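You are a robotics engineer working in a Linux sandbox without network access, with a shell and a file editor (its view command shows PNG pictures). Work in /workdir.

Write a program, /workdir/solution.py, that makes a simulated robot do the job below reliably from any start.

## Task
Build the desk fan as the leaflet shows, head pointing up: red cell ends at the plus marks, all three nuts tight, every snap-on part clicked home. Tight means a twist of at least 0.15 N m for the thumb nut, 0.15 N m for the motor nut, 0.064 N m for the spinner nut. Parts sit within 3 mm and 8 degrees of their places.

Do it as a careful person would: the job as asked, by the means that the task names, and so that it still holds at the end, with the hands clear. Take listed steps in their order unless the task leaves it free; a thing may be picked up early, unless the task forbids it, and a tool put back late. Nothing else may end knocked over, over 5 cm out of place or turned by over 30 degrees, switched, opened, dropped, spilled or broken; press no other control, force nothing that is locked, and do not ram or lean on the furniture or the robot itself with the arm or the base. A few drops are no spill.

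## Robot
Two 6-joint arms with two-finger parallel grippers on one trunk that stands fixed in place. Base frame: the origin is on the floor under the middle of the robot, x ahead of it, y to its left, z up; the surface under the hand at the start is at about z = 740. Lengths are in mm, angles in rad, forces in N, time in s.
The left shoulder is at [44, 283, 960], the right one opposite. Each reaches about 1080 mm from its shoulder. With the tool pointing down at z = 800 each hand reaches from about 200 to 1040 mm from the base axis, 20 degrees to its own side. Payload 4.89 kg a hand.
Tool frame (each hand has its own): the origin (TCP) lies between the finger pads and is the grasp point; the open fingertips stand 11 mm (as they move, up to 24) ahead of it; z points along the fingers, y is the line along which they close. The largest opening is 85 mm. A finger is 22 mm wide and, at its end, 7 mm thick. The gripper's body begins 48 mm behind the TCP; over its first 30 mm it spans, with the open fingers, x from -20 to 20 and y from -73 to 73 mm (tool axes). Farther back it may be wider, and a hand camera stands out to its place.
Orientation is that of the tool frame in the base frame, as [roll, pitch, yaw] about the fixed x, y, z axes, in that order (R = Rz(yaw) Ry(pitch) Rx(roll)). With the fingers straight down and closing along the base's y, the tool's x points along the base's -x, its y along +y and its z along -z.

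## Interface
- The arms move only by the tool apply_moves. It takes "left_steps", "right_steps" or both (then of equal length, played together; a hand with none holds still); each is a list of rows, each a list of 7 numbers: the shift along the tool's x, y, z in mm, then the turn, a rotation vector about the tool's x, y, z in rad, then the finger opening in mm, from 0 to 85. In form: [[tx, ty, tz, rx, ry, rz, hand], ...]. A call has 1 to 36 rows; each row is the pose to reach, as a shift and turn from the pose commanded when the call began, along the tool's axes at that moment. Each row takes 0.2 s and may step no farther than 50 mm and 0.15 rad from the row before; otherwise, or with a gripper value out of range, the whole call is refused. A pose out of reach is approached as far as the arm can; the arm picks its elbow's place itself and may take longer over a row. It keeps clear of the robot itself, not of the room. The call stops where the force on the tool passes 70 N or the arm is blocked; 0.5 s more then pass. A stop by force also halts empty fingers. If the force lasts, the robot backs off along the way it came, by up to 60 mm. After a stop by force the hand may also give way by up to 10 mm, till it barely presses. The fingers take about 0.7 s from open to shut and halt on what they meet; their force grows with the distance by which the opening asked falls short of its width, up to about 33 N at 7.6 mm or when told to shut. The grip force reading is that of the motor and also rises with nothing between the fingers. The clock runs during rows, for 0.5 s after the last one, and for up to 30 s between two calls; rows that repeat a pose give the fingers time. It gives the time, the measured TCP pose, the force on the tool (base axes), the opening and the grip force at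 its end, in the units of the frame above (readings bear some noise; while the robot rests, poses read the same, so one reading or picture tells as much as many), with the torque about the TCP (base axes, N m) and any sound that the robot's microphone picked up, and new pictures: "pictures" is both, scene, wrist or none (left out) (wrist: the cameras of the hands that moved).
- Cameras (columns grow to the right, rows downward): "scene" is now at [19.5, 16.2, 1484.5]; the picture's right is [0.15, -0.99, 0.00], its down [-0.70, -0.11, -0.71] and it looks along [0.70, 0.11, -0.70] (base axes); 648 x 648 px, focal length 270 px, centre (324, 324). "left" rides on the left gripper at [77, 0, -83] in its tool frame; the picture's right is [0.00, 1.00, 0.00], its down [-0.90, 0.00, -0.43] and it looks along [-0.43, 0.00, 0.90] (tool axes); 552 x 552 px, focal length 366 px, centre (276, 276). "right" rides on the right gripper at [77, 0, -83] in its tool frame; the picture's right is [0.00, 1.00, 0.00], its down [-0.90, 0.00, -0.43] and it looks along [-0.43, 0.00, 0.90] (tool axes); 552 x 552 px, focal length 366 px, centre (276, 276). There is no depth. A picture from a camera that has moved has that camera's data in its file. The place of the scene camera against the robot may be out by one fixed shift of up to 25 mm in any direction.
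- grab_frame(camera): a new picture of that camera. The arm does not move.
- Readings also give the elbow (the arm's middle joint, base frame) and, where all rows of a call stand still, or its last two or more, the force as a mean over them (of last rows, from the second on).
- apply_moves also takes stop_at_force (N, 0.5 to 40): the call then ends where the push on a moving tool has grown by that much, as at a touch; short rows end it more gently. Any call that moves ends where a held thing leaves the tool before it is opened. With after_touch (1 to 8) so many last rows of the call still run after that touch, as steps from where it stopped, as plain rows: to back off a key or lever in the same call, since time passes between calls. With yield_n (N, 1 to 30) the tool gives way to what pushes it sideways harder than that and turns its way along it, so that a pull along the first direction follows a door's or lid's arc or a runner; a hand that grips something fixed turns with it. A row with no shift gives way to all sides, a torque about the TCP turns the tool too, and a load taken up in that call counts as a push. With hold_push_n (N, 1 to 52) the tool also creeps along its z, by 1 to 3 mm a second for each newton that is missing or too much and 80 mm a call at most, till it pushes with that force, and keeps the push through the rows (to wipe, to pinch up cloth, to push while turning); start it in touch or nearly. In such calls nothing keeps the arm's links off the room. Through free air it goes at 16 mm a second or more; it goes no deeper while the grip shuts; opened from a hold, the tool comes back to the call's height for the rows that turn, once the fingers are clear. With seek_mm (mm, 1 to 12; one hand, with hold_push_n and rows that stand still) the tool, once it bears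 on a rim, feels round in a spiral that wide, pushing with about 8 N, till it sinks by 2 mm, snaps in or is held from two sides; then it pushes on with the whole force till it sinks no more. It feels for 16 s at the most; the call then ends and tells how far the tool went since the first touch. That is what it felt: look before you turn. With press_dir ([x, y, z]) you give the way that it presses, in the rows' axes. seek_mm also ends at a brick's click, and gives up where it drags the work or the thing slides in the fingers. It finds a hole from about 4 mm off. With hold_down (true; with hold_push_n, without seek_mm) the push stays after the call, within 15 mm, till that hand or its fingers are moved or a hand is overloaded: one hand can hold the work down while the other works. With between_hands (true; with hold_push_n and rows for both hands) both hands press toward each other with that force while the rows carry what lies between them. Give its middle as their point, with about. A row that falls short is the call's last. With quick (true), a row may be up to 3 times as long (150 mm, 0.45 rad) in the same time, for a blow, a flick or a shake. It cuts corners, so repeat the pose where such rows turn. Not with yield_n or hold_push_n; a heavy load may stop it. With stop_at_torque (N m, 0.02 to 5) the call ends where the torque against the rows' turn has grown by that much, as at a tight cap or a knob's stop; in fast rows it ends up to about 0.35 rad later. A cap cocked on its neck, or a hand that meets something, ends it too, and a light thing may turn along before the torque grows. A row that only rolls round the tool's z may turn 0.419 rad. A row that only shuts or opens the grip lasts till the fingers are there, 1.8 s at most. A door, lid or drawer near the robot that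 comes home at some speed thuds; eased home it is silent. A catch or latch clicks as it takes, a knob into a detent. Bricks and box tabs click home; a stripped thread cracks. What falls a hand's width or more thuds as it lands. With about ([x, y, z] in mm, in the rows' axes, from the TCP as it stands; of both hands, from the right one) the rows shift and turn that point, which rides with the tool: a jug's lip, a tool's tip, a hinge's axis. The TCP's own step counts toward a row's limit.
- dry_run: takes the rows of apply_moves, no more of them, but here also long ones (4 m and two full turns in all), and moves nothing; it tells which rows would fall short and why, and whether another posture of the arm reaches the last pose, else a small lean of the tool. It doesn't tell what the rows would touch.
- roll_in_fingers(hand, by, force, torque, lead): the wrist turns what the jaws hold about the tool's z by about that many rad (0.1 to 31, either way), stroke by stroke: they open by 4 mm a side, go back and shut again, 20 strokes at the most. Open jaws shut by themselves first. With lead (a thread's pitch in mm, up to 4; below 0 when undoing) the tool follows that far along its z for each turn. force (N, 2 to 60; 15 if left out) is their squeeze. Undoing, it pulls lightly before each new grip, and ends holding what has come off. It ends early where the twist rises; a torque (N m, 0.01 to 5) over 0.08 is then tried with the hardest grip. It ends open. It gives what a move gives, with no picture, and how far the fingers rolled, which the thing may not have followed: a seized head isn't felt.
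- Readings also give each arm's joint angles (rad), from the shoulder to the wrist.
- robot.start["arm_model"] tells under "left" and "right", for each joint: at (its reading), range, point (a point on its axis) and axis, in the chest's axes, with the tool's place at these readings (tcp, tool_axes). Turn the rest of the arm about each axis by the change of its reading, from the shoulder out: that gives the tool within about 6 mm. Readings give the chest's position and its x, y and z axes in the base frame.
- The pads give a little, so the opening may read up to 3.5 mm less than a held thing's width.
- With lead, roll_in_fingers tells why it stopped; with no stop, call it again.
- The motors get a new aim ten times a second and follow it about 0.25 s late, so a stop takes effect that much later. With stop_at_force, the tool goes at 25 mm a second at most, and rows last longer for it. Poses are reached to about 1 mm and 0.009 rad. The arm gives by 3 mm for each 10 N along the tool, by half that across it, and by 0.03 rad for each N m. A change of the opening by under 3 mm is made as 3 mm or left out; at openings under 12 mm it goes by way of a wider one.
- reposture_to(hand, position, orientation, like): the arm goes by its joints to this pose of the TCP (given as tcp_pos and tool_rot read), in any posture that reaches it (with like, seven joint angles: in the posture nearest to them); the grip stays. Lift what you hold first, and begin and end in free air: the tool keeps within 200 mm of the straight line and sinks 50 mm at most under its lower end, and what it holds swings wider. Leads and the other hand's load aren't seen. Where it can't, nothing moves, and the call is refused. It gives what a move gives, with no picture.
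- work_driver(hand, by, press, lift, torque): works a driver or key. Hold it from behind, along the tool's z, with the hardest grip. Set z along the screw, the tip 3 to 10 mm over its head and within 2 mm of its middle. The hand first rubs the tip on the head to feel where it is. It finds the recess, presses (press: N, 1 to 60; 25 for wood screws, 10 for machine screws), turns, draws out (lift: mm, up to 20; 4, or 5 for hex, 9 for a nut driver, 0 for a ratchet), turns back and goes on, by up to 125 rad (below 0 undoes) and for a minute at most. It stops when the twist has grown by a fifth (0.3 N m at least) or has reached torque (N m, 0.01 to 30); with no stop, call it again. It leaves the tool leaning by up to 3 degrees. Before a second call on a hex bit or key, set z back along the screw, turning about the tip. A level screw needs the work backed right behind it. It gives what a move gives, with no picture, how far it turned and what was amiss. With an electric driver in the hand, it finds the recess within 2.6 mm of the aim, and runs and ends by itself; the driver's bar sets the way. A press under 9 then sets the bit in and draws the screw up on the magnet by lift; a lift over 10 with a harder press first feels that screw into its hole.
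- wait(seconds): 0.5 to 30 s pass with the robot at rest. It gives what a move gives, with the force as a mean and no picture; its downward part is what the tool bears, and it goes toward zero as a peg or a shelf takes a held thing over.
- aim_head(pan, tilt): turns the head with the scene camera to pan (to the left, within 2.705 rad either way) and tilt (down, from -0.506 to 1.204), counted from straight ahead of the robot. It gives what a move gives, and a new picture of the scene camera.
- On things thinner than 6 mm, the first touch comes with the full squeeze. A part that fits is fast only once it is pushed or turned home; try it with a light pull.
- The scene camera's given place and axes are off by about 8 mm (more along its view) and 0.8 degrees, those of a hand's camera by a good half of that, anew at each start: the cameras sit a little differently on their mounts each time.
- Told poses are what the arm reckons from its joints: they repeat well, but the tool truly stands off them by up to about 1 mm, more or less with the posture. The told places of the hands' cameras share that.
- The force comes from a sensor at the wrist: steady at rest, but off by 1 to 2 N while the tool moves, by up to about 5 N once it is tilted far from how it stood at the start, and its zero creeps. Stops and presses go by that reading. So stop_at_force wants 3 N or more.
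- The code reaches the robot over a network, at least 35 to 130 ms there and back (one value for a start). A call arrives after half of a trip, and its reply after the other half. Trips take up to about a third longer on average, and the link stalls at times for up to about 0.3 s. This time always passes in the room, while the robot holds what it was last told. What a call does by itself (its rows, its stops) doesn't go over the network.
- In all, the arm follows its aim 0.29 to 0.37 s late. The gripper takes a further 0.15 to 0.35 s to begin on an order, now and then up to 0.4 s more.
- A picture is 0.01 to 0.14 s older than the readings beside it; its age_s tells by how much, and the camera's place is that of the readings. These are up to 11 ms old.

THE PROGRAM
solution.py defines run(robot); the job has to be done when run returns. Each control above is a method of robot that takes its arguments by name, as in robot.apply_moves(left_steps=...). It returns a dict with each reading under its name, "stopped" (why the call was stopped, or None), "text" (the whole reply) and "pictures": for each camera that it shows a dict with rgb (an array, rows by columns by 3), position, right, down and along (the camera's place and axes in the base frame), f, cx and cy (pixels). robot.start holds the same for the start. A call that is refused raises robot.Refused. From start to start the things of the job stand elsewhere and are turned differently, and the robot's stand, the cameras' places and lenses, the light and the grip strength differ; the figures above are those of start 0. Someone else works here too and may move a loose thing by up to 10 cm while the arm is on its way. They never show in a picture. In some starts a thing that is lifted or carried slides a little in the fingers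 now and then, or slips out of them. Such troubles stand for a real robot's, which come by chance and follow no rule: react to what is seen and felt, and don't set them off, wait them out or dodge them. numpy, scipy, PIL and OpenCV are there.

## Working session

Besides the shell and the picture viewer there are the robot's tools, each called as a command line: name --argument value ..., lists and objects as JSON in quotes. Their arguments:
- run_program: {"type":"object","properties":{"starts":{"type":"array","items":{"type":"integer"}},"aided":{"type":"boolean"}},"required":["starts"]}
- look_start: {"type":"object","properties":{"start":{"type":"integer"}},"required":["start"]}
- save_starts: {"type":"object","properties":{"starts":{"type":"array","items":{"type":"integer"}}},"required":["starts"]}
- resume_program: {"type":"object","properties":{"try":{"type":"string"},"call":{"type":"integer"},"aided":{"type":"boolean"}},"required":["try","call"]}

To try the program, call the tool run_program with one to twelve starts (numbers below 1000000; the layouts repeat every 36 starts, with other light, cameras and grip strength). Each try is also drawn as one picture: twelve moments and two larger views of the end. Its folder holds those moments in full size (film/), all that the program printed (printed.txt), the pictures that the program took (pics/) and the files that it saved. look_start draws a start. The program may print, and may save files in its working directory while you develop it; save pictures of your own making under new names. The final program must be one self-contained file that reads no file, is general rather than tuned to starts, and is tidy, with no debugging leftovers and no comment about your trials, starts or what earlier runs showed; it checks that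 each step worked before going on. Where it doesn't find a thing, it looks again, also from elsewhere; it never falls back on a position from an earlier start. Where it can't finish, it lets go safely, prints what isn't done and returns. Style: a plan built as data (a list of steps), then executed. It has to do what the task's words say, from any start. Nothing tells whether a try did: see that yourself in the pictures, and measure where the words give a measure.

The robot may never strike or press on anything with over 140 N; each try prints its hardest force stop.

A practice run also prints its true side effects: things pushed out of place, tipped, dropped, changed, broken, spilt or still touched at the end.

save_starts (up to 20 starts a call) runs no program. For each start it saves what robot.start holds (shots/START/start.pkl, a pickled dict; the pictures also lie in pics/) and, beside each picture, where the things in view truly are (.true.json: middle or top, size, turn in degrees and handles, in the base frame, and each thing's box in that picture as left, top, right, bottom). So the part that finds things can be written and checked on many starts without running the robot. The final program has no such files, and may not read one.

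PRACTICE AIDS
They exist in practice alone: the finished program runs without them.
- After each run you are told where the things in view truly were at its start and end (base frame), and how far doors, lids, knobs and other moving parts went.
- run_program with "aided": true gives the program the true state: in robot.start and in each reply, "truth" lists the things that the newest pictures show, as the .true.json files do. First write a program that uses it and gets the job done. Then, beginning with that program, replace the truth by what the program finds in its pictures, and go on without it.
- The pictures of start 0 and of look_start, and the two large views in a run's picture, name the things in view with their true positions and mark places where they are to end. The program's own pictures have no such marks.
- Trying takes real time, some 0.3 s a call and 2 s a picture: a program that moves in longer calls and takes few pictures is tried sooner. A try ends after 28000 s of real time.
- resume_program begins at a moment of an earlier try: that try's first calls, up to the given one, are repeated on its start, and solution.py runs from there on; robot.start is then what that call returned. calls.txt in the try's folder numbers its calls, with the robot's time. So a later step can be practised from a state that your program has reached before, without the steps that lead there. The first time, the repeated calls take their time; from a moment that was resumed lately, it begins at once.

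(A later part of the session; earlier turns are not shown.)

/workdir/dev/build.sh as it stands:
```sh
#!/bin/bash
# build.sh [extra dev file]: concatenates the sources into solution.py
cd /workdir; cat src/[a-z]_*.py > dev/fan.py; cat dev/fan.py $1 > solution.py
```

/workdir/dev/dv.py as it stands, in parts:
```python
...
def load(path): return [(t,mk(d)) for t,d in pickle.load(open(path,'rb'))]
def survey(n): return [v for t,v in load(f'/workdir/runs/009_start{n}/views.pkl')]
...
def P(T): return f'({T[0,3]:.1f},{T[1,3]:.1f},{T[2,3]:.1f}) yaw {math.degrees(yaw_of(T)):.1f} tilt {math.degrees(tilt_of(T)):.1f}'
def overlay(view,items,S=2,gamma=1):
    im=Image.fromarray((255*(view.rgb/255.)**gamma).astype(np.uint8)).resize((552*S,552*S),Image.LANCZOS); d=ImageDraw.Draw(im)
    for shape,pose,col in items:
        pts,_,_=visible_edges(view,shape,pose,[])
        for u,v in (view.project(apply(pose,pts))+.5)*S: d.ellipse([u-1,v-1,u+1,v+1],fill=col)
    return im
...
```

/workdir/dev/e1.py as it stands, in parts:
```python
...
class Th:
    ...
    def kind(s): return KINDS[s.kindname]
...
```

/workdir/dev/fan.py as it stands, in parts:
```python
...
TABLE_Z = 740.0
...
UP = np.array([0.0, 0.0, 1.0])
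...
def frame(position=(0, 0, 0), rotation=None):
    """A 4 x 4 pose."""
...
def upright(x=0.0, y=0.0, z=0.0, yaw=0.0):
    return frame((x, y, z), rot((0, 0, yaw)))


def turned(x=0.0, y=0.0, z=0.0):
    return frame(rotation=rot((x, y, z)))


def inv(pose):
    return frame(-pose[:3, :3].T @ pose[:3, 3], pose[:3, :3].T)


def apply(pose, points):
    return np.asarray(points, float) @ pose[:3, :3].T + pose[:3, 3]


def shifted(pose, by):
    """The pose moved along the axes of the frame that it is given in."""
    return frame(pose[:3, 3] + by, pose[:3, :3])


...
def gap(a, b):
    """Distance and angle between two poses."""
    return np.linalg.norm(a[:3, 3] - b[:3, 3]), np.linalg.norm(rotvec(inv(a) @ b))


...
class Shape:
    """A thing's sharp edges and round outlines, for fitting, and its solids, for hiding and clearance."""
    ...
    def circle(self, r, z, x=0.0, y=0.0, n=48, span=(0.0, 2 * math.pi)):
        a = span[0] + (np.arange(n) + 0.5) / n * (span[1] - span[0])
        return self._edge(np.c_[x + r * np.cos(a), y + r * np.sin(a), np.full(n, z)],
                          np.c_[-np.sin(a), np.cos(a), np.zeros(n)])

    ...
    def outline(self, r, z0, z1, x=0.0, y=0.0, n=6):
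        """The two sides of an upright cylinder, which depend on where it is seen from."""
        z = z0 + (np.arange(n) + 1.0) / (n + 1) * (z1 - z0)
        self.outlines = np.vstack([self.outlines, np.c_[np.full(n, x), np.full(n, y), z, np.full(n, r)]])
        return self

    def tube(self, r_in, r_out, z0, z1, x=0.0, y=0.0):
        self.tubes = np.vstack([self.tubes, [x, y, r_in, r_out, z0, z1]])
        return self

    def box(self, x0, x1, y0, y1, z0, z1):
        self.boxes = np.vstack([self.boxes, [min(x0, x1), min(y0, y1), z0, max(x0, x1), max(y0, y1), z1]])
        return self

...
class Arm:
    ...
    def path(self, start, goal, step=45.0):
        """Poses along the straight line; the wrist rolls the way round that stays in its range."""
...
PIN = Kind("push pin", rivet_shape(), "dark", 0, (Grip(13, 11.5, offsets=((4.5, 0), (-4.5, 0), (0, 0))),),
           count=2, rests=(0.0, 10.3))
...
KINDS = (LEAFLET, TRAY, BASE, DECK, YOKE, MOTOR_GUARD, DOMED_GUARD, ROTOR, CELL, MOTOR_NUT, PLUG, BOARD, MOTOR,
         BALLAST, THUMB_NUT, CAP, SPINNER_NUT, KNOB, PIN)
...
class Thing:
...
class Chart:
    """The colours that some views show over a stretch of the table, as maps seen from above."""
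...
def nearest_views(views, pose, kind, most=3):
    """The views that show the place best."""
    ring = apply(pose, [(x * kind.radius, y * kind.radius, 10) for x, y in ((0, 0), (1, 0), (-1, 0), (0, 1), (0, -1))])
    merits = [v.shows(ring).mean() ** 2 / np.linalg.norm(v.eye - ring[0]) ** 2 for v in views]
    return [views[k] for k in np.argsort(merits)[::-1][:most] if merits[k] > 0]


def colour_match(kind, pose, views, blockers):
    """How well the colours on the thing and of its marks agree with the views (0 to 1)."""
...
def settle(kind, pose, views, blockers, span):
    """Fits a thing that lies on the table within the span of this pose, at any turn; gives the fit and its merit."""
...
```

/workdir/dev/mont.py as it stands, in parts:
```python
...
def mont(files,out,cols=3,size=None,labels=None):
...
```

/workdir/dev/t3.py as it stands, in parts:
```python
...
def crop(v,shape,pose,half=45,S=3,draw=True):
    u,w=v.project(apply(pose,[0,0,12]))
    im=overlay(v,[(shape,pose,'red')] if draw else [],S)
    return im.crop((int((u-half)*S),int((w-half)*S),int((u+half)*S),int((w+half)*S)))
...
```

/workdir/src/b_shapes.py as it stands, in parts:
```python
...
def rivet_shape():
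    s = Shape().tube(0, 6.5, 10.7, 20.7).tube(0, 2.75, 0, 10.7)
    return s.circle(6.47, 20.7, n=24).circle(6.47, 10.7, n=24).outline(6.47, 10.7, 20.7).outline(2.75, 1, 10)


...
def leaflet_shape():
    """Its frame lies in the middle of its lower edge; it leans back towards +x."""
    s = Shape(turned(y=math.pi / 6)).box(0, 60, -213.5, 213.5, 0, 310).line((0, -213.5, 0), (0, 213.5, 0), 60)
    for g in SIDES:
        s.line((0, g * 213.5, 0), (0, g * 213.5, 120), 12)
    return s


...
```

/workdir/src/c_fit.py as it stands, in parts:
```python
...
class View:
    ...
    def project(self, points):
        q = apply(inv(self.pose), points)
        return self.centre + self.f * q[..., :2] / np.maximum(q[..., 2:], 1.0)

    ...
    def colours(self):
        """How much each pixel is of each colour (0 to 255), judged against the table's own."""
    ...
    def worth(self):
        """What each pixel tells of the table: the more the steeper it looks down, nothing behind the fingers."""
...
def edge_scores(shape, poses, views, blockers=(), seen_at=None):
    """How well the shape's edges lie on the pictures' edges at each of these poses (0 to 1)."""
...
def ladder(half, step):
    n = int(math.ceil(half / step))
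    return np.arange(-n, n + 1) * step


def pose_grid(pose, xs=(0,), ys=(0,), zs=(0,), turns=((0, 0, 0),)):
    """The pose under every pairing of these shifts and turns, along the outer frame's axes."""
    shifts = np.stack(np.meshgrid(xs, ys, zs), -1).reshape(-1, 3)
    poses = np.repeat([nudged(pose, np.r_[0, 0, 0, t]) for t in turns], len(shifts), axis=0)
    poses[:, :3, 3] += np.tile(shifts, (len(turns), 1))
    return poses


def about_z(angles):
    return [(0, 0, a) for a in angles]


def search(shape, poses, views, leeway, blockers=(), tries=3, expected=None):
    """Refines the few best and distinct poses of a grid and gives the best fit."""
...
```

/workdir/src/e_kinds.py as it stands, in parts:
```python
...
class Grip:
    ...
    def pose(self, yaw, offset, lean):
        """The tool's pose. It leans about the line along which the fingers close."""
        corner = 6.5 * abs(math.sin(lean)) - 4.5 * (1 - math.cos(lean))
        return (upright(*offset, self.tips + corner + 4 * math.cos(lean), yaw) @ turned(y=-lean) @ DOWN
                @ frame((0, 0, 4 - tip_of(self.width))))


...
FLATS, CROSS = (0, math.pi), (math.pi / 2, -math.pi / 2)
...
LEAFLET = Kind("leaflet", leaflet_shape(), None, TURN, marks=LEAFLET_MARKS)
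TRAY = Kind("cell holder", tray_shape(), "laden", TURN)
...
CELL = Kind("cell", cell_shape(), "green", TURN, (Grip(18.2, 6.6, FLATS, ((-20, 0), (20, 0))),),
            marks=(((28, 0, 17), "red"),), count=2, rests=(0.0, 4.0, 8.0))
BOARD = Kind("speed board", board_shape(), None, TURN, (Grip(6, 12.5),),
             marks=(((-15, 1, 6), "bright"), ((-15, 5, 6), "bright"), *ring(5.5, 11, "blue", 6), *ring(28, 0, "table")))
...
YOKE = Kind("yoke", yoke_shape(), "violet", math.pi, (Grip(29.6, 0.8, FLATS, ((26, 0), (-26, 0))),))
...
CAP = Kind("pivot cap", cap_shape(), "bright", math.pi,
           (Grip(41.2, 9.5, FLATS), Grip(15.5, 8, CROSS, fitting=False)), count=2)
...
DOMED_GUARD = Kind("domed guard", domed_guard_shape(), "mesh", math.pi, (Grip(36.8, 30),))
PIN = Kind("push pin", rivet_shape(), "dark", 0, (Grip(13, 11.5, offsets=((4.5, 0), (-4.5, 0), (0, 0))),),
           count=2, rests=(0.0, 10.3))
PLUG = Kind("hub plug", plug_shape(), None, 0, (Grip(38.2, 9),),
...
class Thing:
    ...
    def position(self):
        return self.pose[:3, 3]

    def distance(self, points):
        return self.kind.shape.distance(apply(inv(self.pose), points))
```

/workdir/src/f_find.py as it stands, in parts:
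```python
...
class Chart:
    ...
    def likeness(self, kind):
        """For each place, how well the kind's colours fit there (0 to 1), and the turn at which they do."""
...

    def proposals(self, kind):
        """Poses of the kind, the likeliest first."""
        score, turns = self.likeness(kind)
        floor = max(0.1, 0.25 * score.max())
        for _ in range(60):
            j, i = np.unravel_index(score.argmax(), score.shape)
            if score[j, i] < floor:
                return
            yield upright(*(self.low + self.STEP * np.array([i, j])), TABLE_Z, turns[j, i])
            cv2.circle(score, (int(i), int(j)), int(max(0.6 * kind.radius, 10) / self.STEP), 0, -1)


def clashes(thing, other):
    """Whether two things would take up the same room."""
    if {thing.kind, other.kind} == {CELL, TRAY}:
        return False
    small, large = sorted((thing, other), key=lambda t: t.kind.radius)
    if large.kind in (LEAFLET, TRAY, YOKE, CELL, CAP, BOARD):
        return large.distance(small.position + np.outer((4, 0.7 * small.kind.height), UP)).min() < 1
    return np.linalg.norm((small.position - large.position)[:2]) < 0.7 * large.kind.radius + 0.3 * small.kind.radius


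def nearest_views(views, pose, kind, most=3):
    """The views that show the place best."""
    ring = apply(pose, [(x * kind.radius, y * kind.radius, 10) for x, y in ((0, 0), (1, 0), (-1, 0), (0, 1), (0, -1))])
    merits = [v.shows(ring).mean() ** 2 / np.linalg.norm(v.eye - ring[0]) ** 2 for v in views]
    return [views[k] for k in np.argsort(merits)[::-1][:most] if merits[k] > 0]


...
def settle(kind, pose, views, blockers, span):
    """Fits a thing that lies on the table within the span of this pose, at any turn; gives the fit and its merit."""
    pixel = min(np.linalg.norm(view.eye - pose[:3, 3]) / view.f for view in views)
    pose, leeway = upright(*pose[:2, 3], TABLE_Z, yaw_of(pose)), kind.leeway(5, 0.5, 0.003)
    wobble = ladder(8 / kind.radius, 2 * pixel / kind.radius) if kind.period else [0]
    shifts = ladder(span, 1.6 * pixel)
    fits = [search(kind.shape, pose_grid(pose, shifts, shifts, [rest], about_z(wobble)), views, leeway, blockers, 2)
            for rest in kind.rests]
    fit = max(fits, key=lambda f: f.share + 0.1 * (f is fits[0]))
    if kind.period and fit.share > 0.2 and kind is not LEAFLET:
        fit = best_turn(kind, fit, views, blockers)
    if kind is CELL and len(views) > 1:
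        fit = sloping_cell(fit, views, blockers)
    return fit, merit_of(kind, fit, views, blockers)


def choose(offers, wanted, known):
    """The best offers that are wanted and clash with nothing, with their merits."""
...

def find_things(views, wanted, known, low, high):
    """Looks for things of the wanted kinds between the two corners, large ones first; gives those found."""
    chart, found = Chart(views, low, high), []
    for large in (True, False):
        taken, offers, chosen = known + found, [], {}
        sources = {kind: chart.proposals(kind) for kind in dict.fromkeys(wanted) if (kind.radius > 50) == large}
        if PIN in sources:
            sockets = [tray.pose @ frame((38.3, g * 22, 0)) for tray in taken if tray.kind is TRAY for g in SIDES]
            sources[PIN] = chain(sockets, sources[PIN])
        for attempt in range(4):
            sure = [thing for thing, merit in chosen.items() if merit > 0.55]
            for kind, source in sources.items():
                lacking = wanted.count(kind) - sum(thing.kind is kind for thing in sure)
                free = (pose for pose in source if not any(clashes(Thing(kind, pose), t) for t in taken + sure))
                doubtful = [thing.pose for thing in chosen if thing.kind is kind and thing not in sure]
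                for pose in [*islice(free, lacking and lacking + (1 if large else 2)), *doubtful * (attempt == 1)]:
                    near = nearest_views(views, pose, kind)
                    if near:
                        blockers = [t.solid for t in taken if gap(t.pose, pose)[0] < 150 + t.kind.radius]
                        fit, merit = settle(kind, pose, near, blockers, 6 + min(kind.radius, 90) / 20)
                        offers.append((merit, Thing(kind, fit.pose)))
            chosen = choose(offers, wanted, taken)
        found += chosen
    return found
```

View /workdir/view/a.png

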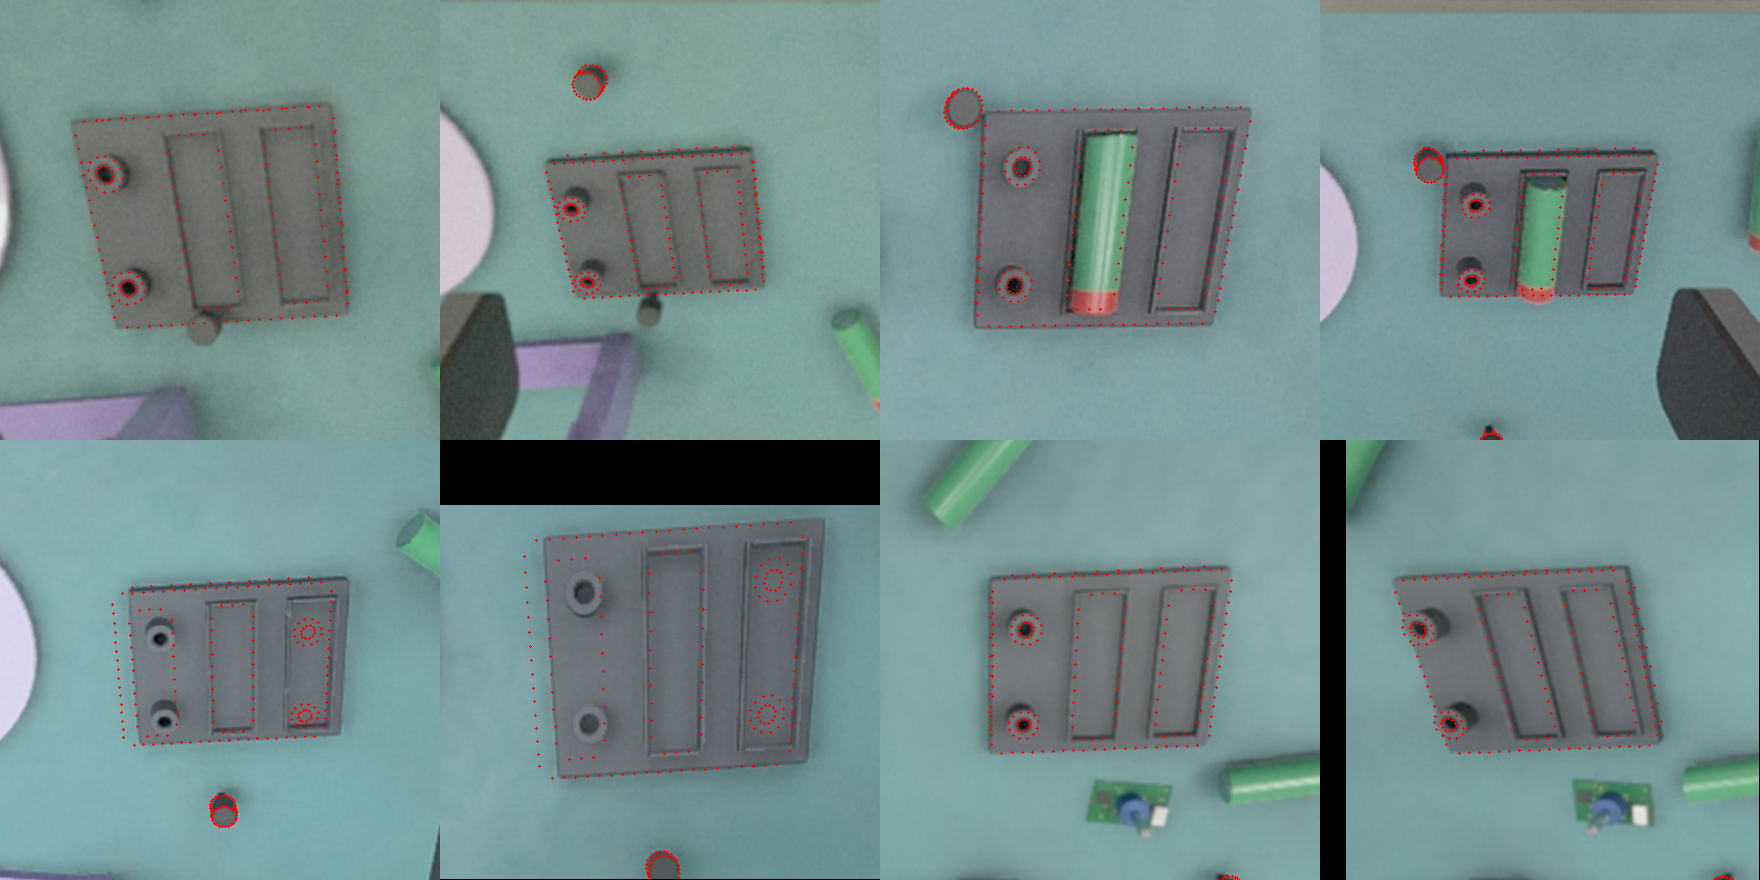

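```bash
cd /workdir; python3 - <<'E'
s=open('src/f_find.py').read()
s=s.replace('''    def proposals(self, kind):
        """Poses of the kind, the likeliest first."""
        score, turns = self.likeness(kind)
        floor = max(0.1, 0.25 * score.max())
''','''    def proposals(self, kind, taken):
        """Poses of the kind that are clear of the things taken, the likeliest first."""
        score, turns = self.likeness(kind)
        j, i = np.nonzero(score > 0.1)
        places = np.c_[self.low + self.STEP * np.c_[i, j], np.full(len(i), TABLE_Z)]
        for thing in taken:
            score[j, i] *= ~thing.excludes(kind, places)
        floor = max(0.1, 0.25 * score.max())
''')
a=s.index('def clashes'); b=s.index('def nearest_views')
s=s[:a]+'''def clashes(thing, other):
    """Whether two things would take up the same room."""
    small, large = sorted((thing, other), key=lambda t: t.kind.radius)
    return bool(large.excludes(small.kind, small.position[None])[0])


'''+s[b:]
s=s.replace('''    fits = [search(kind.shape, pose_grid(pose, shifts, shifts, [rest], about_z(wobble)), views, leeway, blockers, 2)
            for rest in kind.rests]
''','''    fits = [search(kind.shape, pose_grid(pose @ turned(z=flip), shifts, shifts, [rest], about_z(wobble)), views,
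                   leeway, blockers, 2) for rest, flip in product(kind.rests, FLATS[:1 + (kind is TRAY)])]
''').replace("f.share + 0.1 * (f is fits[0]))","f.share - 0.1 * (f.pose[2, 3] > TABLE_Z + 2.5))")
s=s.replace("sources = {kind: chart.proposals(kind) for kind in dict.fromkeys(wanted) if (kind.radius > 50) == large}","sources = {k: chart.proposals(k, taken) for k in dict.fromkeys(wanted) if (k.radius > 50) == large}")
s=s.replace("for t in taken + sure))","for t in sure))")
open('src/f_find.py','w').write(s)
s=open('src/e_kinds.py').read()
s+='''
    def excludes(self, kind, places):
        """At which of these places a thing of that kind has no room beside this one."""
        if self.kind is TRAY and kind is CELL:
            return np.zeros(len(places), bool)
        if self.kind in (LEAFLET, TRAY, YOKE, CELL, CAP, BOARD):
            return self.distance(places + 4 * UP) < 1
        return np.linalg.norm((places - self.position)[:, :2], axis=1) < 0.7 * self.kind.radius + 0.3 * kind.radius
'''
open('src/e_kinds.py','w').write(s)
s=open('src/b_shapes.py').read()
s=s.replace("box(0, 60, -213.5, 213.5, 0, 310)","box(0, 200, -213.5, 213.5, 0, 310)")
s=s.replace('''    s = Shape().tube(0, 6.5, 10.7, 20.7).tube(0, 2.75, 0, 10.7)
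    return s.circle(6.47, 20.7, n=24).circle(6.47, 10.7, n=24).outline(6.47, 10.7, 20.7).outline(2.75, 1, 10)''','''    s = Shape().tube(0, 6.5, 11.5, 21.6).tube(0, 2.75, 0, 11.5)
    return s.circle(6.47, 21.6, n=24).circle(6.47, 11.5, n=24).outline(6.47, 11.5, 21.6).outline(2.75, 1, 11)''').replace("rivet_shape","pin_shape")
open('src/b_shapes.py','w').write(s)
s=open('src/e_kinds.py').read().replace("rivet_shape","pin_shape")
open('src/e_kinds.py','w').write(s)
E
dev/build.sh; (python3 dev/t2.py 0 1 2 4 5 6 > /tmp/a.txt &  python3 dev/t2.py 7 8 9 10 11 12 > /tmp/b.txt; wait); cat /tmp/a.txt /tmp/b.txt | grep -v "speed knob"; python3 - <<'E'
import sys; sys.path.insert(0,'/workdir/dev')
from t3 import *
for n in (0,1,2,4,5,6,7,8,9,10,11,12):
    F=pickle.load(open(f'/workdir/dev/found{n}.pkl','rb'))
    print(n,' '.join(f'{nm[:6]}({p[0,3]:.0f},{p[1,3]:.0f}{"" if abs(p[2,3]-740)<2 else ",z%.0f"%p[2,3]})' for nm,p in sorted(F,key=lambda x:x[0]) if nm in ('base','push pin','leaflet','cell','cell holder')), '%.1f'%np.mean([p[2,3] for nm,p in F if nm=='push pin']))
E
```

```text
start 0 22 of 22 14.4s []
      cell         (650.7,613.7,739.7) yaw -40.2 tilt 0.0 0.47 err [-1.28  0.73 -0.29] -0 []
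start 1 22 of 22 10.0s []
start 2 22 of 22 12.1s []
start 4 22 of 22 12.1s []
      cell         (596.7,578.6,739.2) yaw 98.2 tilt 0.0 0.50 err [-0.33  0.56 -0.82] -1 []
start 5 22 of 22 10.7s []
start 6 22 of 22 10.0s []
start 7 22 of 22 9.6s []
start 8 22 of 22 10.5s []
start 9 22 of 22 10.3s []
start 10 21 of 22 10.6s ['push pin']
  BAD cell         (756.0,381.0,744.2) yaw -176.1 tilt 7.5 0.78 err [-0.99 -0.02  4.19] -0 []
start 11 22 of 22 11.3s []
start 12 22 of 22 11.2s []
0 base(744,122) cell(657,509,z748) cell(651,614) cell h(658,475) leafle(987,115) push p(656,557) push p(563,424) 739.7
1 base(639,186) cell(592,697) cell(551,613) cell h(542,530) leafle(885,283) push p(752,265) push p(646,588) 739.7
2 base(707,-30) cell(598,457) cell(737,435) cell h(649,323) leafle(987,1) push p(565,300) push p(690,318,z750) 744.8
4 base(591,130) cell(452,424) cell(597,579) cell h(542,481) leafle(888,216) push p(761,306) push p(659,558) 739.7
5 base(746,137) cell(640,579) cell(575,467) cell h(641,480) leafle(992,90) push p(712,490) push p(900,349) 739.4
6 base(768,131) cell(782,394) cell(606,561) cell h(700,474) leafle(1050,231) push p(627,357) push p(821,458) 739.6
7 base(667,121) cell(468,437) cell(548,632) cell h(542,480) leafle(907,82) push p(801,456) push p(567,165) 739.9
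8 base(735,125) cell(579,592) cell(570,468) cell h(655,511) leafle(993,216) push p(760,471) push p(583,117) 740.0
9 base(711,140) cell(643,477,z748) cell(619,592) cell h(642,481) leafle(995,115) push p(602,419) push p(787,464) 739.7
10 base(811,20) cell(756,381,z744) cell(606,394) cell h(691,422) leafle(1011,77) push p(927,345) 739.4
11 base(697,85) cell(629,592) cell(542,531) cell h(592,431) leafle(1123,70) push p(672,425) push p(840,254) 739.8
12 base(777,-30) cell(649,449) cell(610,327) cell h(692,330) leafle(1047,-59) push p(888,170) push p(948,260) 739.5
```

```bash
cd /workdir; python3 - <<'E'
import sys,glob,json; sys.path.insert(0,'/workdir/dev')
from t3 import *
for n in range(20):
    seen={}
    for f in glob.glob(f'/workdir/shots/{n}/**/*.true.json',recursive=True):
        d=json.load(open(f)); d=d if isinstance(d,list) else d.get('things',d)
        for x in d:
            if x['name'] in('guard rivet','long cell'): seen[tuple(x['centre'])]=(x['name'][-4:],x['tilt'])
    print(n,seen)
ims=[]
K={k.name:k for k in KINDS}
for n in (2,10):
    V=survey(n); F=pickle.load(open(f'/workdir/dev/found{n}.pkl','rb'))
    tray=[p for nm,p in F if nm=='cell holder'][0]
    for v in nearest_views(V,tray,TRAY)[:2]:
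        im=overlay(v,[(K[nm].shape,p,'red') for nm,p in F if nm in('push pin',)],2,.6); u,w=v.project(tray[:3,3])*2
        ims.append(im.crop((int(u-320),int(w-320),int(u+320),int(w+320))))
mont(ims,'/workdir/view/a.png',2)
V=survey(2); F=pickle.load(open(f'/workdir/dev/found2.pkl','rb')); tray=[p for nm,p in F if nm=='cell holder'][0]
for loc in ((38.3,22),(38.3,-22),(12,45)):
    p=tray@frame((*loc,0)); f,m=settle(PIN,p,nearest_views(V,p,PIN),[(TRAY.shape,tray)],6); print(P(inv(tray)@f.pose),f.share,f.count,m)
E
```

```text
0 {(657.0, 509.0, 757.0): ('cell', 0), (652.0, 613.0, 749.0): ('cell', 0)}
1 {(593.0, 697.0, 749.0): ('cell', 0), (552.0, 613.0, 749.0): ('cell', 0)}
2 {(599.0, 456.0, 749.0): ('cell', 0), (737.0, 435.0, 749.0): ('cell', 0)}
3 {(612.0, 552.0, 749.0): ('cell', 0), (693.0, 486.0, 749.0): ('cell', 0)}
4 {(452.0, 423.0, 749.0): ('cell', 108), (597.0, 578.0, 749.0): ('cell', 0)}
5 {(641.0, 579.0, 749.0): ('cell', 0), (576.0, 466.0, 749.0): ('cell', 0)}
6 {(784.0, 394.0, 749.0): ('cell', 36), (607.0, 561.0, 749.0): ('cell', 0)}
7 {(548.0, 631.0, 749.0): ('cell', 0), (468.0, 436.0, 749.0): ('cell', 0)}
8 {(580.0, 590.0, 749.0): ('cell', 98), (571.0, 467.0, 749.0): ('cell', 0)}
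9 {(619.0, 592.0, 749.0): ('cell', 0), (643.0, 477.0, 757.0): ('cell', 0)}
10 {(757.0, 381.0, 754.0): ('cell', 8), (606.0, 394.0, 749.0): ('cell', 0)}
11 {(629.0, 591.0, 749.0): ('cell', 0), (542.0, 530.0, 749.0): ('cell', 0)}
12 {(649.0, 449.0, 749.0): ('cell', 0), (610.0, 327.0, 749.0): ('cell', 0)}
13 {(713.0, 524.0, 749.0): ('cell', 0), (754.0, 440.0, 749.0): ('cell', 0)}
14 {(663.0, 421.0, 757.0): ('cell', 0), (630.0, 516.0, 749.0): ('cell', 0)}
15 {(703.0, 640.0, 749.0): ('cell', 0), (655.0, 483.0, 753.0): ('cell', 7)}
16 {(528.0, 354.0, 757.0): ('cell', 0), (527.0, 316.0, 757.0): ('cell', 0)}
17 {(626.0, 401.0, 749.0): ('cell', 32), (613.0, 563.0, 749.0): ('cell', 0)}
18 {(632.0, 388.0, 754.0): ('cell', 10), (631.0, 457.0, 749.0): ('cell', 36)}
19 {(717.0, 394.0, 757.0): ('cell', 0), (630.0, 360.0, 749.0): ('cell', 0)}
(37.1,20.9,0.0) yaw 0.0 tilt 0.1 0.4567047655582428 123 0.45497595394569934
(36.8,-22.8,0.1) yaw 0.0 tilt 0.1 0.48345911502838135 119 0.4818133527904035
(8.3,39.7,10.0) yaw 0.0 tilt 0.1 0.7051653265953064 156 0.5977197927635869
```

View /workdir/view/a.png

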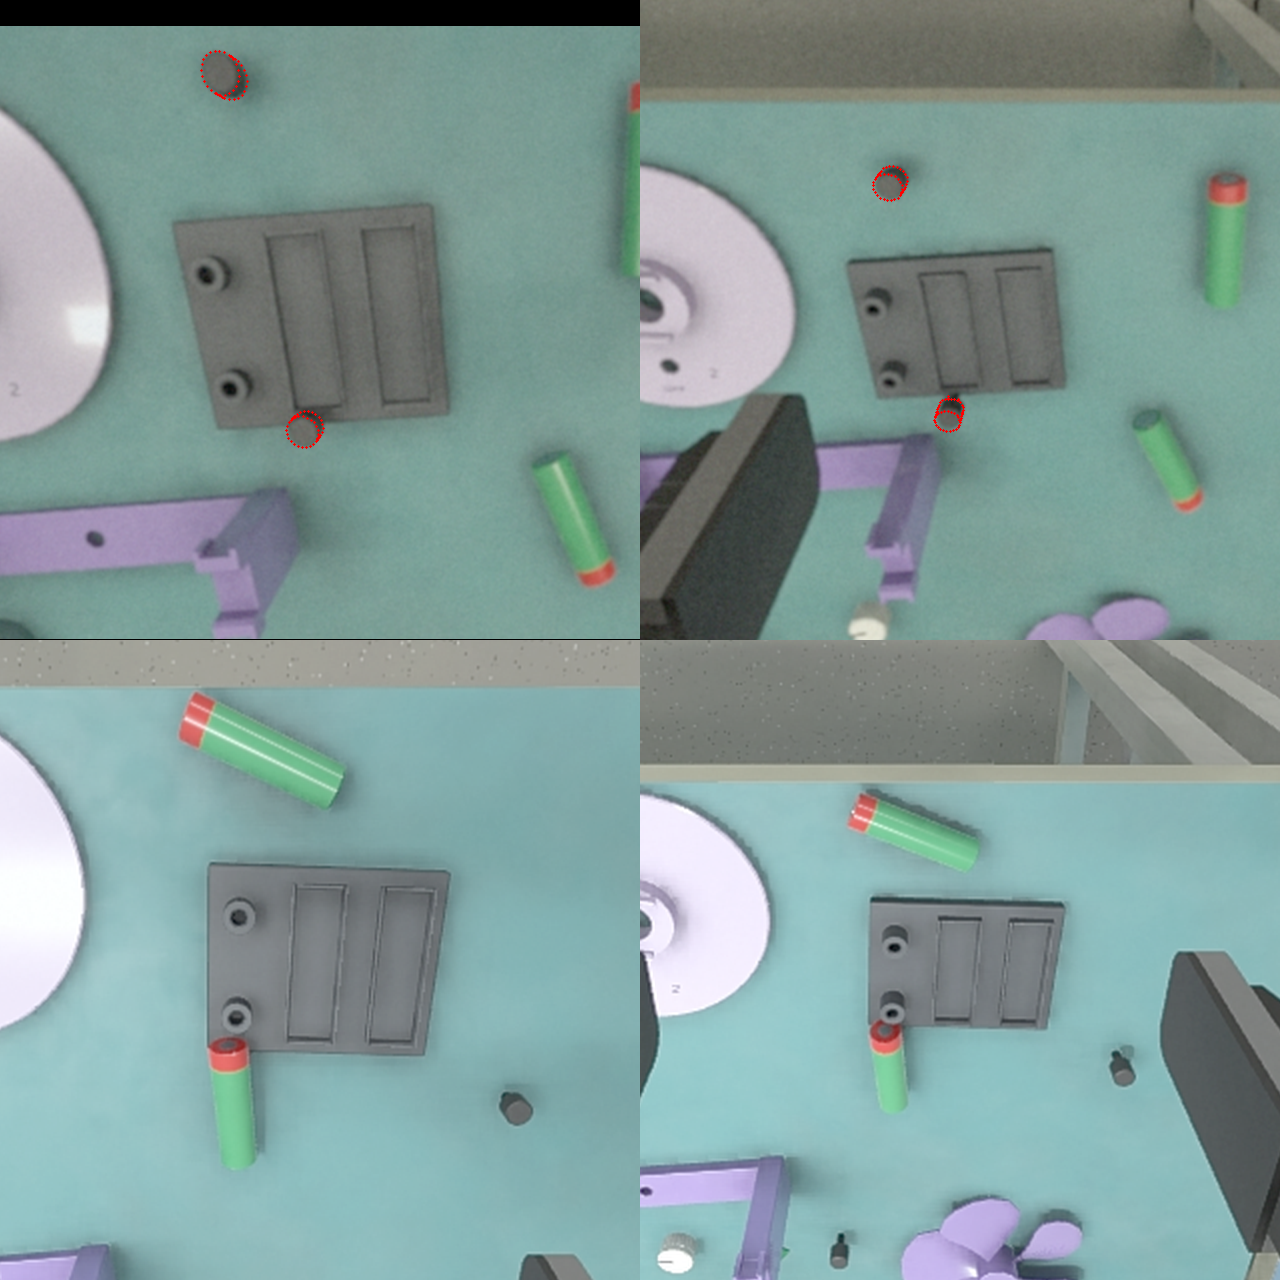

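```bash
cd /workdir; python3 - <<'E'
import sys,glob,json; sys.path.insert(0,'/workdir/dev')
from t3 import *
V=survey(10); ch=Chart(V,(390,-640),(1220,820)); K={k.name:k for k in KINDS}
F=[Thing(K[nm],p) for nm,p in pickle.load(open(f'/workdir/dev/found10.pkl','rb'))]; taken=[t for t in F if t.kind.radius>50]
sc,_=ch.likeness(PIN)
for p in islice(ch.proposals(PIN,taken),14):
    f,m=settle(PIN,p,nearest_views(V,p,PIN),[],6.3); i,j=((p[:2,3]-ch.low)/2.5).astype(int); print(P(p),round(sc[j,i],2),'->',P(f.pose),round(m,2),[t.kind.name for t in F if clashes(Thing(PIN,p),t)])
ims=[]
for n in range(13,20):
    f=glob.glob(f'/workdir/shots/{n}/**/*left.png',recursive=True)[0]; ims.append(Image.open(f).convert('RGB').crop((0,100,552,480)))
mont(ims,'/workdir/view/a.png',3)
E
```

```text
(920.0,-67.5,740.0) yaw 0.0 tilt 0.0 0.84 -> (916.6,-68.2,740.0) yaw -0.0 tilt 0.0 0.22 []
(950.0,-70.0,740.0) yaw 0.0 tilt 0.0 0.81 -> (942.4,-73.2,740.2) yaw -0.0 tilt 0.0 0.19 ['motor nut']
(615.0,22.5,740.0) yaw 0.0 tilt 0.0 0.79 -> (614.7,29.2,740.1) yaw -0.0 tilt 0.0 0.24 ['thumb nut']
(927.5,-60.0,740.0) yaw 0.0 tilt 0.0 0.78 -> (934.1,-57.1,739.8) yaw 0.0 tilt 0.0 0.22 []
(925.0,345.0,740.0) yaw 0.0 tilt 0.0 0.73 -> (927.1,345.3,739.4) yaw -0.0 tilt 0.0 0.87 ['push pin']
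(945.0,-60.0,740.0) yaw 0.0 tilt 0.0 0.73 -> (936.8,-58.8,739.9) yaw -0.0 tilt 0.0 0.18 ['motor nut']
(930.0,-87.5,740.0) yaw 0.0 tilt 0.0 0.71 -> (937.1,-92.3,739.9) yaw -0.0 tilt 0.0 0.21 ['motor nut']
(942.5,-87.5,740.0) yaw 0.0 tilt 0.0 0.69 -> (940.7,-92.0,739.8) yaw -0.0 tilt 0.0 0.21 ['motor nut']
(922.5,-80.0,740.0) yaw 0.0 tilt 0.0 0.66 -> (919.0,-73.1,739.8) yaw -0.0 tilt 0.0 0.26 []
(625.0,20.0,740.0) yaw 0.0 tilt 0.0 0.61 -> (622.9,16.7,740.1) yaw -0.0 tilt 0.0 0.18 ['thumb nut']
(612.5,12.5,740.0) yaw 0.0 tilt 0.0 0.61 -> (610.5,21.0,740.0) yaw 0.0 tilt 0.0 0.29 ['thumb nut']
(952.5,-80.0,740.0) yaw 0.0 tilt 0.0 0.59 -> (943.4,-73.8,740.1) yaw 0.0 tilt 0.0 0.19 ['motor nut']
(647.5,387.5,740.0) yaw 0.0 tilt 0.0 0.56 -> (653.2,387.6,740.1) yaw 0.0 tilt 0.0 0.25 []
(645.0,377.5,740.0) yaw 0.0 tilt 0.0 0.55 -> (647.6,378.0,739.9) yaw -0.0 tilt 0.0 0.27 []
```

View /workdir/view/a.png

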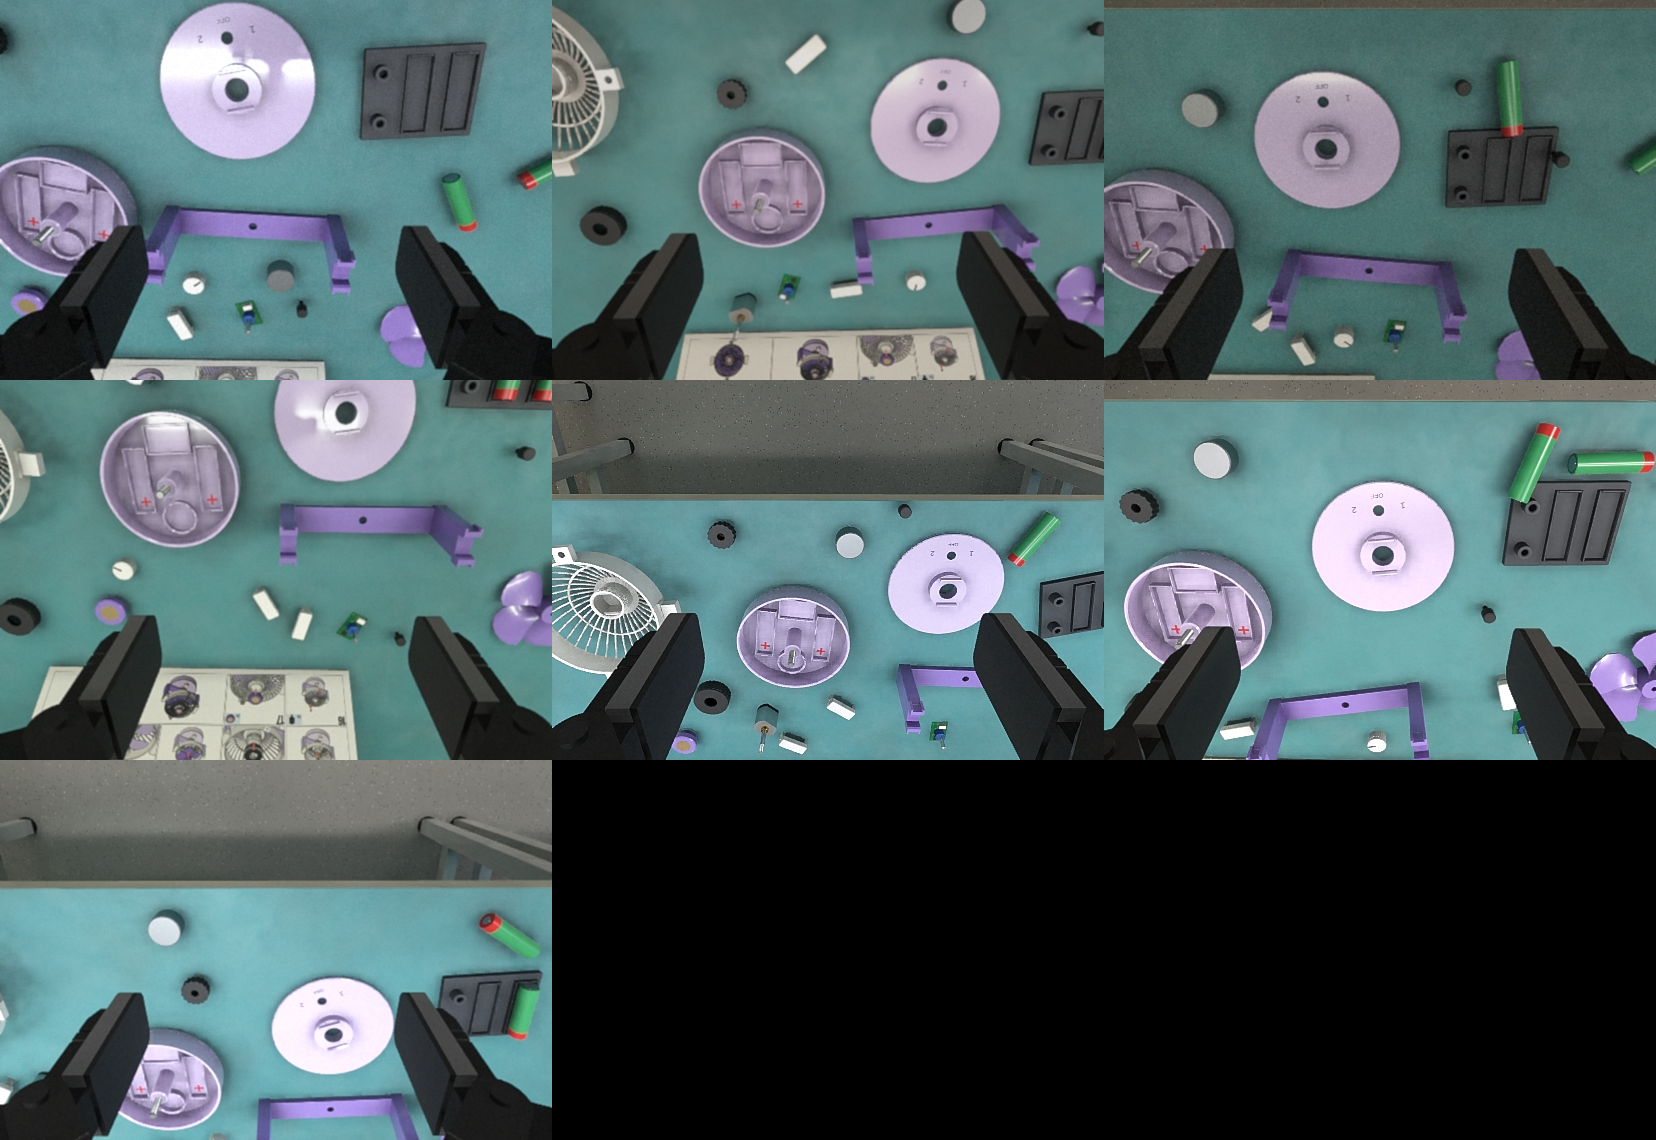

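```bash
cd /workdir; python3 - <<'E'
s=open('src/f_find.py').read()
a=s.index('def find_things')
s=s[:a]+'''def pins_on(tray, views):
    """Likely poses of a pin that stands on the holder, where its colour does not tell."""
    near, shifts = nearest_views(views, tray.pose, TRAY), ladder(56, 1.0)
    poses = pose_grid(tray.pose, shifts, shifts, [PIN.rests[1]])
    scores = edge_scores(PIN.shape, poses, near, seen_at=shifted(tray.pose, 9 * UP))
    for _ in range(3 if near else 0):
        best = poses[scores.argmax()]
        scores[np.linalg.norm(poses[:, :3, 3] - best[:3, 3], axis=1) < 9] = 0
        yield best


def find_things(views, wanted, known, low, high):
    """Looks for things of the wanted kinds between the two corners, large ones first; gives those found."""
    chart, found = Chart(views, low, high), []
    for least, most in ((50, math.inf), (10, 50), (0, 10)):
        taken, offers, chosen = known + found, [], {}
        sources = {k: chart.proposals(k, taken) for k in dict.fromkeys(wanted) if least < k.radius <= most}
        if PIN in sources:
            sources[PIN] = chain(islice(sources[PIN], 6), *(pins_on(t, views) for t in taken if t.kind is TRAY),
                                 sources[PIN])
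        for attempt in range(4):
            sure = [thing for thing, merit in chosen.items() if merit > 0.55]
            for kind, source in sources.items():
                lacking = wanted.count(kind) - sum(thing.kind is kind for thing in sure)
                free = (pose for pose in source if not any(clashes(Thing(kind, pose), t) for t in sure))
                doubtful = [thing.pose for thing in chosen if thing.kind is kind and thing not in sure]
                for pose in [*islice(free, lacking and lacking + (1 if least == 50 else 2)), *doubtful * (attempt == 1)]:
                    near = nearest_views(views, pose, kind)
                    if near:
                        blockers = [t.solid for t in taken if gap(t.pose, pose)[0] < 150 + t.kind.radius]
                        fit, merit = settle(kind, pose, near, blockers, 6 + min(kind.radius, 90) / 20)
                        offers.append((merit, Thing(kind, fit.pose)))
            chosen = choose(offers, wanted, taken)
        found += chosen
    return found
'''
open('src/f_find.py','w').write(s)
s=open('src/e_kinds.py').read()
s=s.replace("rests=(0.0, 10.3)","rests=(0.0, 8.5)")
s=s.replace('''        return np.linalg.norm((places - self.position)[:, :2], axis=1) < 0.7 * self.kind.radius + 0.3 * kind.radius
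''','''        core = min(self.kind.radius, 0.6 * self.kind.radius + 10)
        return np.linalg.norm((places - self.position)[:, :2], axis=1) < core + 0.3 * kind.radius
''')
open('src/e_kinds.py','w').write(s)
E
dev/build.sh; (python3 dev/t2.py 0 1 2 4 5 6 > /tmp/a.txt &  python3 dev/t2.py 7 8 9 10 11 12 > /tmp/b.txt; wait); cat /tmp/a.txt /tmp/b.txt | grep -v "speed knob"; python3 - <<'E'
import sys; sys.path.insert(0,'/workdir/dev')
from t3 import *
for n in (0,1,2,4,5,6,7,8,9,10,11,12):
    F=pickle.load(open(f'/workdir/dev/found{n}.pkl','rb'))
    print(n,' '.join(f'({p[0,3]:.0f},{p[1,3]:.0f},{p[2,3]:.1f})' for nm,p in sorted(F,key=lambda x:x[0]) if nm in ('push pin')),end='; ')
E
```

```text
start 0 22 of 22 16.0s []
      cell         (650.7,613.7,739.7) yaw -40.2 tilt 0.0 0.47 err [-1.28  0.73 -0.29] -0 []
start 1 22 of 22 10.7s []
start 2 22 of 22 12.7s []
start 4 22 of 22 13.3s []
      cell         (596.7,578.6,739.2) yaw 98.2 tilt 0.0 0.50 err [-0.33  0.56 -0.82] -1 []
start 5 22 of 22 11.1s []
start 6 22 of 22 10.4s []
start 7 22 of 22 10.7s []
start 8 22 of 22 10.9s []
start 9 22 of 22 10.5s []
start 10 22 of 22 11.3s []
  BAD cell         (756.0,381.0,744.2) yaw -176.1 tilt 7.5 0.78 err [-0.99 -0.02  4.19] -0 []
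      push pin     (732.5,377.2,739.9) yaw -92.2 tilt 0.0 0.42  []
start 11 22 of 22 12.1s []
start 12 22 of 22 11.9s []
0 (656,557,739.6) (563,424,739.7); 1 (752,265,739.7) (646,588,739.8); 2 (565,300,740.0) (690,318,748.2); 4 (761,306,739.6) (659,558,739.7); 5 (712,490,739.4) (900,349,739.5); 6 (627,357,739.3) (821,458,739.9); 7 (801,456,739.9) (567,165,739.9); 8 (760,471,740.0) (583,117,739.9); 9 (602,419,739.4) (787,464,739.9); 10 (927,345,739.4) (733,377,739.9); 11 (672,425,739.9) (840,254,739.6); 12 (888,170,739.5) (948,260,739.5); 
```

```bash
cd /workdir; python3 - <<'E'
import sys,glob,json; sys.path.insert(0,'/workdir/dev')
from t3 import *
V=survey(10); ch=Chart(V,(390,-640),(1220,820))
sc,_=ch.likeness(PIN); w=sc[(500+640)*2//5:(620+640)*2//5,(700-390)*2//5:(820-390)*2//5]; j,i=np.unravel_index(w.argmax(),w.shape); p=upright(700+2.5*i,500+2.5*j,740); print(w.max(),P(p))
near=nearest_views(V,p,PIN,6); f,m=settle(PIN,p,near[:3],[],6.3); print(P(f.pose),m,f.share,colour_match(PIN,f.pose,near[:3],[]))
ims=[]
for v in near:
    u,w=v.project(apply(f.pose,[0,0,20])).astype(int); print(v.rgb[w,u],v.rgb[w,u+25],v.colours['dark'][w,u],v.colours['bright'][w,u],v.worth[w,u])
    ims.append(crop(v,PIN.shape,f.pose,30,4))
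mont(ims,'/workdir/view/a.png',6)
E
```

```text
0.3993464 (757.5,515.0,740.0) yaw 0.0 tilt 0.0
(758.2,516.3,739.4) yaw 0.0 tilt 0.0 0.6518175111909058 0.899328887462616 0.633042846768337
[56 60 60] [ 80 133 132] 255 0 0.77059114
[96 98 99] [ 73 110 111] 0 0 0.7630926
[57 58 59] [ 77 127 129] 255 0 0.5869089
[77 79 79] [ 89 141 141] 0 0 0.58042425
[61 64 64] [30 46 47] 255 0 0.2880206
[65 68 68] [ 88 148 148] 0 0 0.009751369
```

View /workdir/view/a.png

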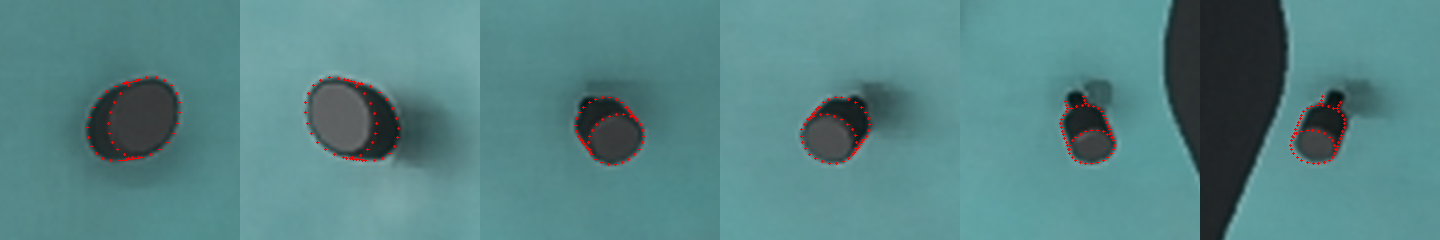

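```bash
cd /workdir; python3 - <<'E'
import sys,glob,json; sys.path.insert(0,'/workdir/dev')
from t3 import *
def uv(rgb):
    log=np.log(cv2.GaussianBlur(rgb,(0,0),.9).astype(np.float32)+8); return log[...,0]-log[...,1],log[...,2]-log[...,1],log[...,1]
for n in (0,1,2,4,5,6,7,8,9,10,11,12):
    V=survey(n); out=[]
    for k in (1,4,7,10):
        u,v,l=uv(V[k].rgb); t=(u<-.22)&(abs(v)<.2); out.append('(%.2f %.2f %.1f)'%tuple(np.median(c[t]) for c in (u,v,l)))
    u,v,l=uv(V[7].rgb); b=(slice(50,300),slice(520,550))
    print(n,*out,'blue (%.2f %.2f)'%(np.median(u[b]),np.median(v[b])))
V=survey(10); p=upright(758,516,740)
for v in nearest_views(V,p,PIN,4):
    u,vv,l=uv(v.rgb); t=(u<-.22)&(abs(vv)<.2); x,y=v.project(apply(p,[0,0,21])).astype(int); print([round(float(np.median(c[t])),2) for c in (u,vv,l)],u[y,x],vv[y,x],l[y,x])
E
```

```text
0 (-0.36 -0.02 4.8) (-0.37 -0.03 4.7) (-0.36 -0.02 5.0) (-0.39 -0.02 4.9) blue (-0.20 0.13)
1 (-0.43 0.02 5.0) (-0.43 0.02 5.0) (-0.42 0.02 5.0) (-0.41 -0.01 4.9) blue (-0.28 0.18)
2 (-0.39 -0.08 4.9) (-0.39 -0.08 4.8) (-0.27 0.08 4.9) (-0.37 -0.10 4.8) blue (-0.21 0.07)
4 (-0.40 -0.01 4.8) (-0.40 -0.01 4.8) (-0.38 0.00 4.8) (-0.42 0.02 4.8) blue (-0.23 0.15)
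5 (-0.42 0.02 5.0) (-0.43 0.02 5.1) (-0.41 0.02 5.0) (-0.37 -0.02 5.1) blue (-0.30 0.20)
6 (-0.34 -0.03 4.9) (-0.35 -0.03 4.9) (-0.34 -0.03 4.9) (-0.28 -0.09 4.9) blue (-0.20 0.13)
7 (-0.33 -0.08 4.8) (-0.34 -0.08 4.9) (-0.33 -0.08 4.8) (-0.34 -0.09 4.9) blue (-0.18 0.09)
8 (-0.39 -0.03 5.0) (-0.39 -0.03 5.0) (-0.37 -0.03 5.0) (-0.35 -0.05 4.8) blue (-0.24 0.14)
9 (-0.38 0.02 4.8) (-0.38 0.02 4.8) (-0.37 0.02 4.9) (-0.39 0.04 4.7) blue (-0.21 0.18)
10 (-0.41 0.01 5.1) (-0.43 0.01 5.0) (-0.30 0.15 4.9) (-0.37 -0.02 5.1) blue (-0.25 0.17)
11 (-0.45 0.03 4.9) (-0.46 0.03 4.8) (-0.43 0.03 4.8) (-0.42 0.01 4.9) blue (-0.29 0.19)
12 (-0.42 0.04 5.0) (-0.42 0.04 5.1) (-0.40 0.05 4.9) (-0.43 0.04 4.8) blue (-0.25 0.19)
[-0.42, 0.01, 5.0] -0.045809746 0.014814854 4.204693
[-0.3, 0.15, 4.96] -0.028987408 0.009479046 4.65396
[-0.43, 0.01, 5.01] -0.030305386 0.0 4.204693
[-0.3, 0.15, 4.95] -0.0350914 0.0 4.465908
```

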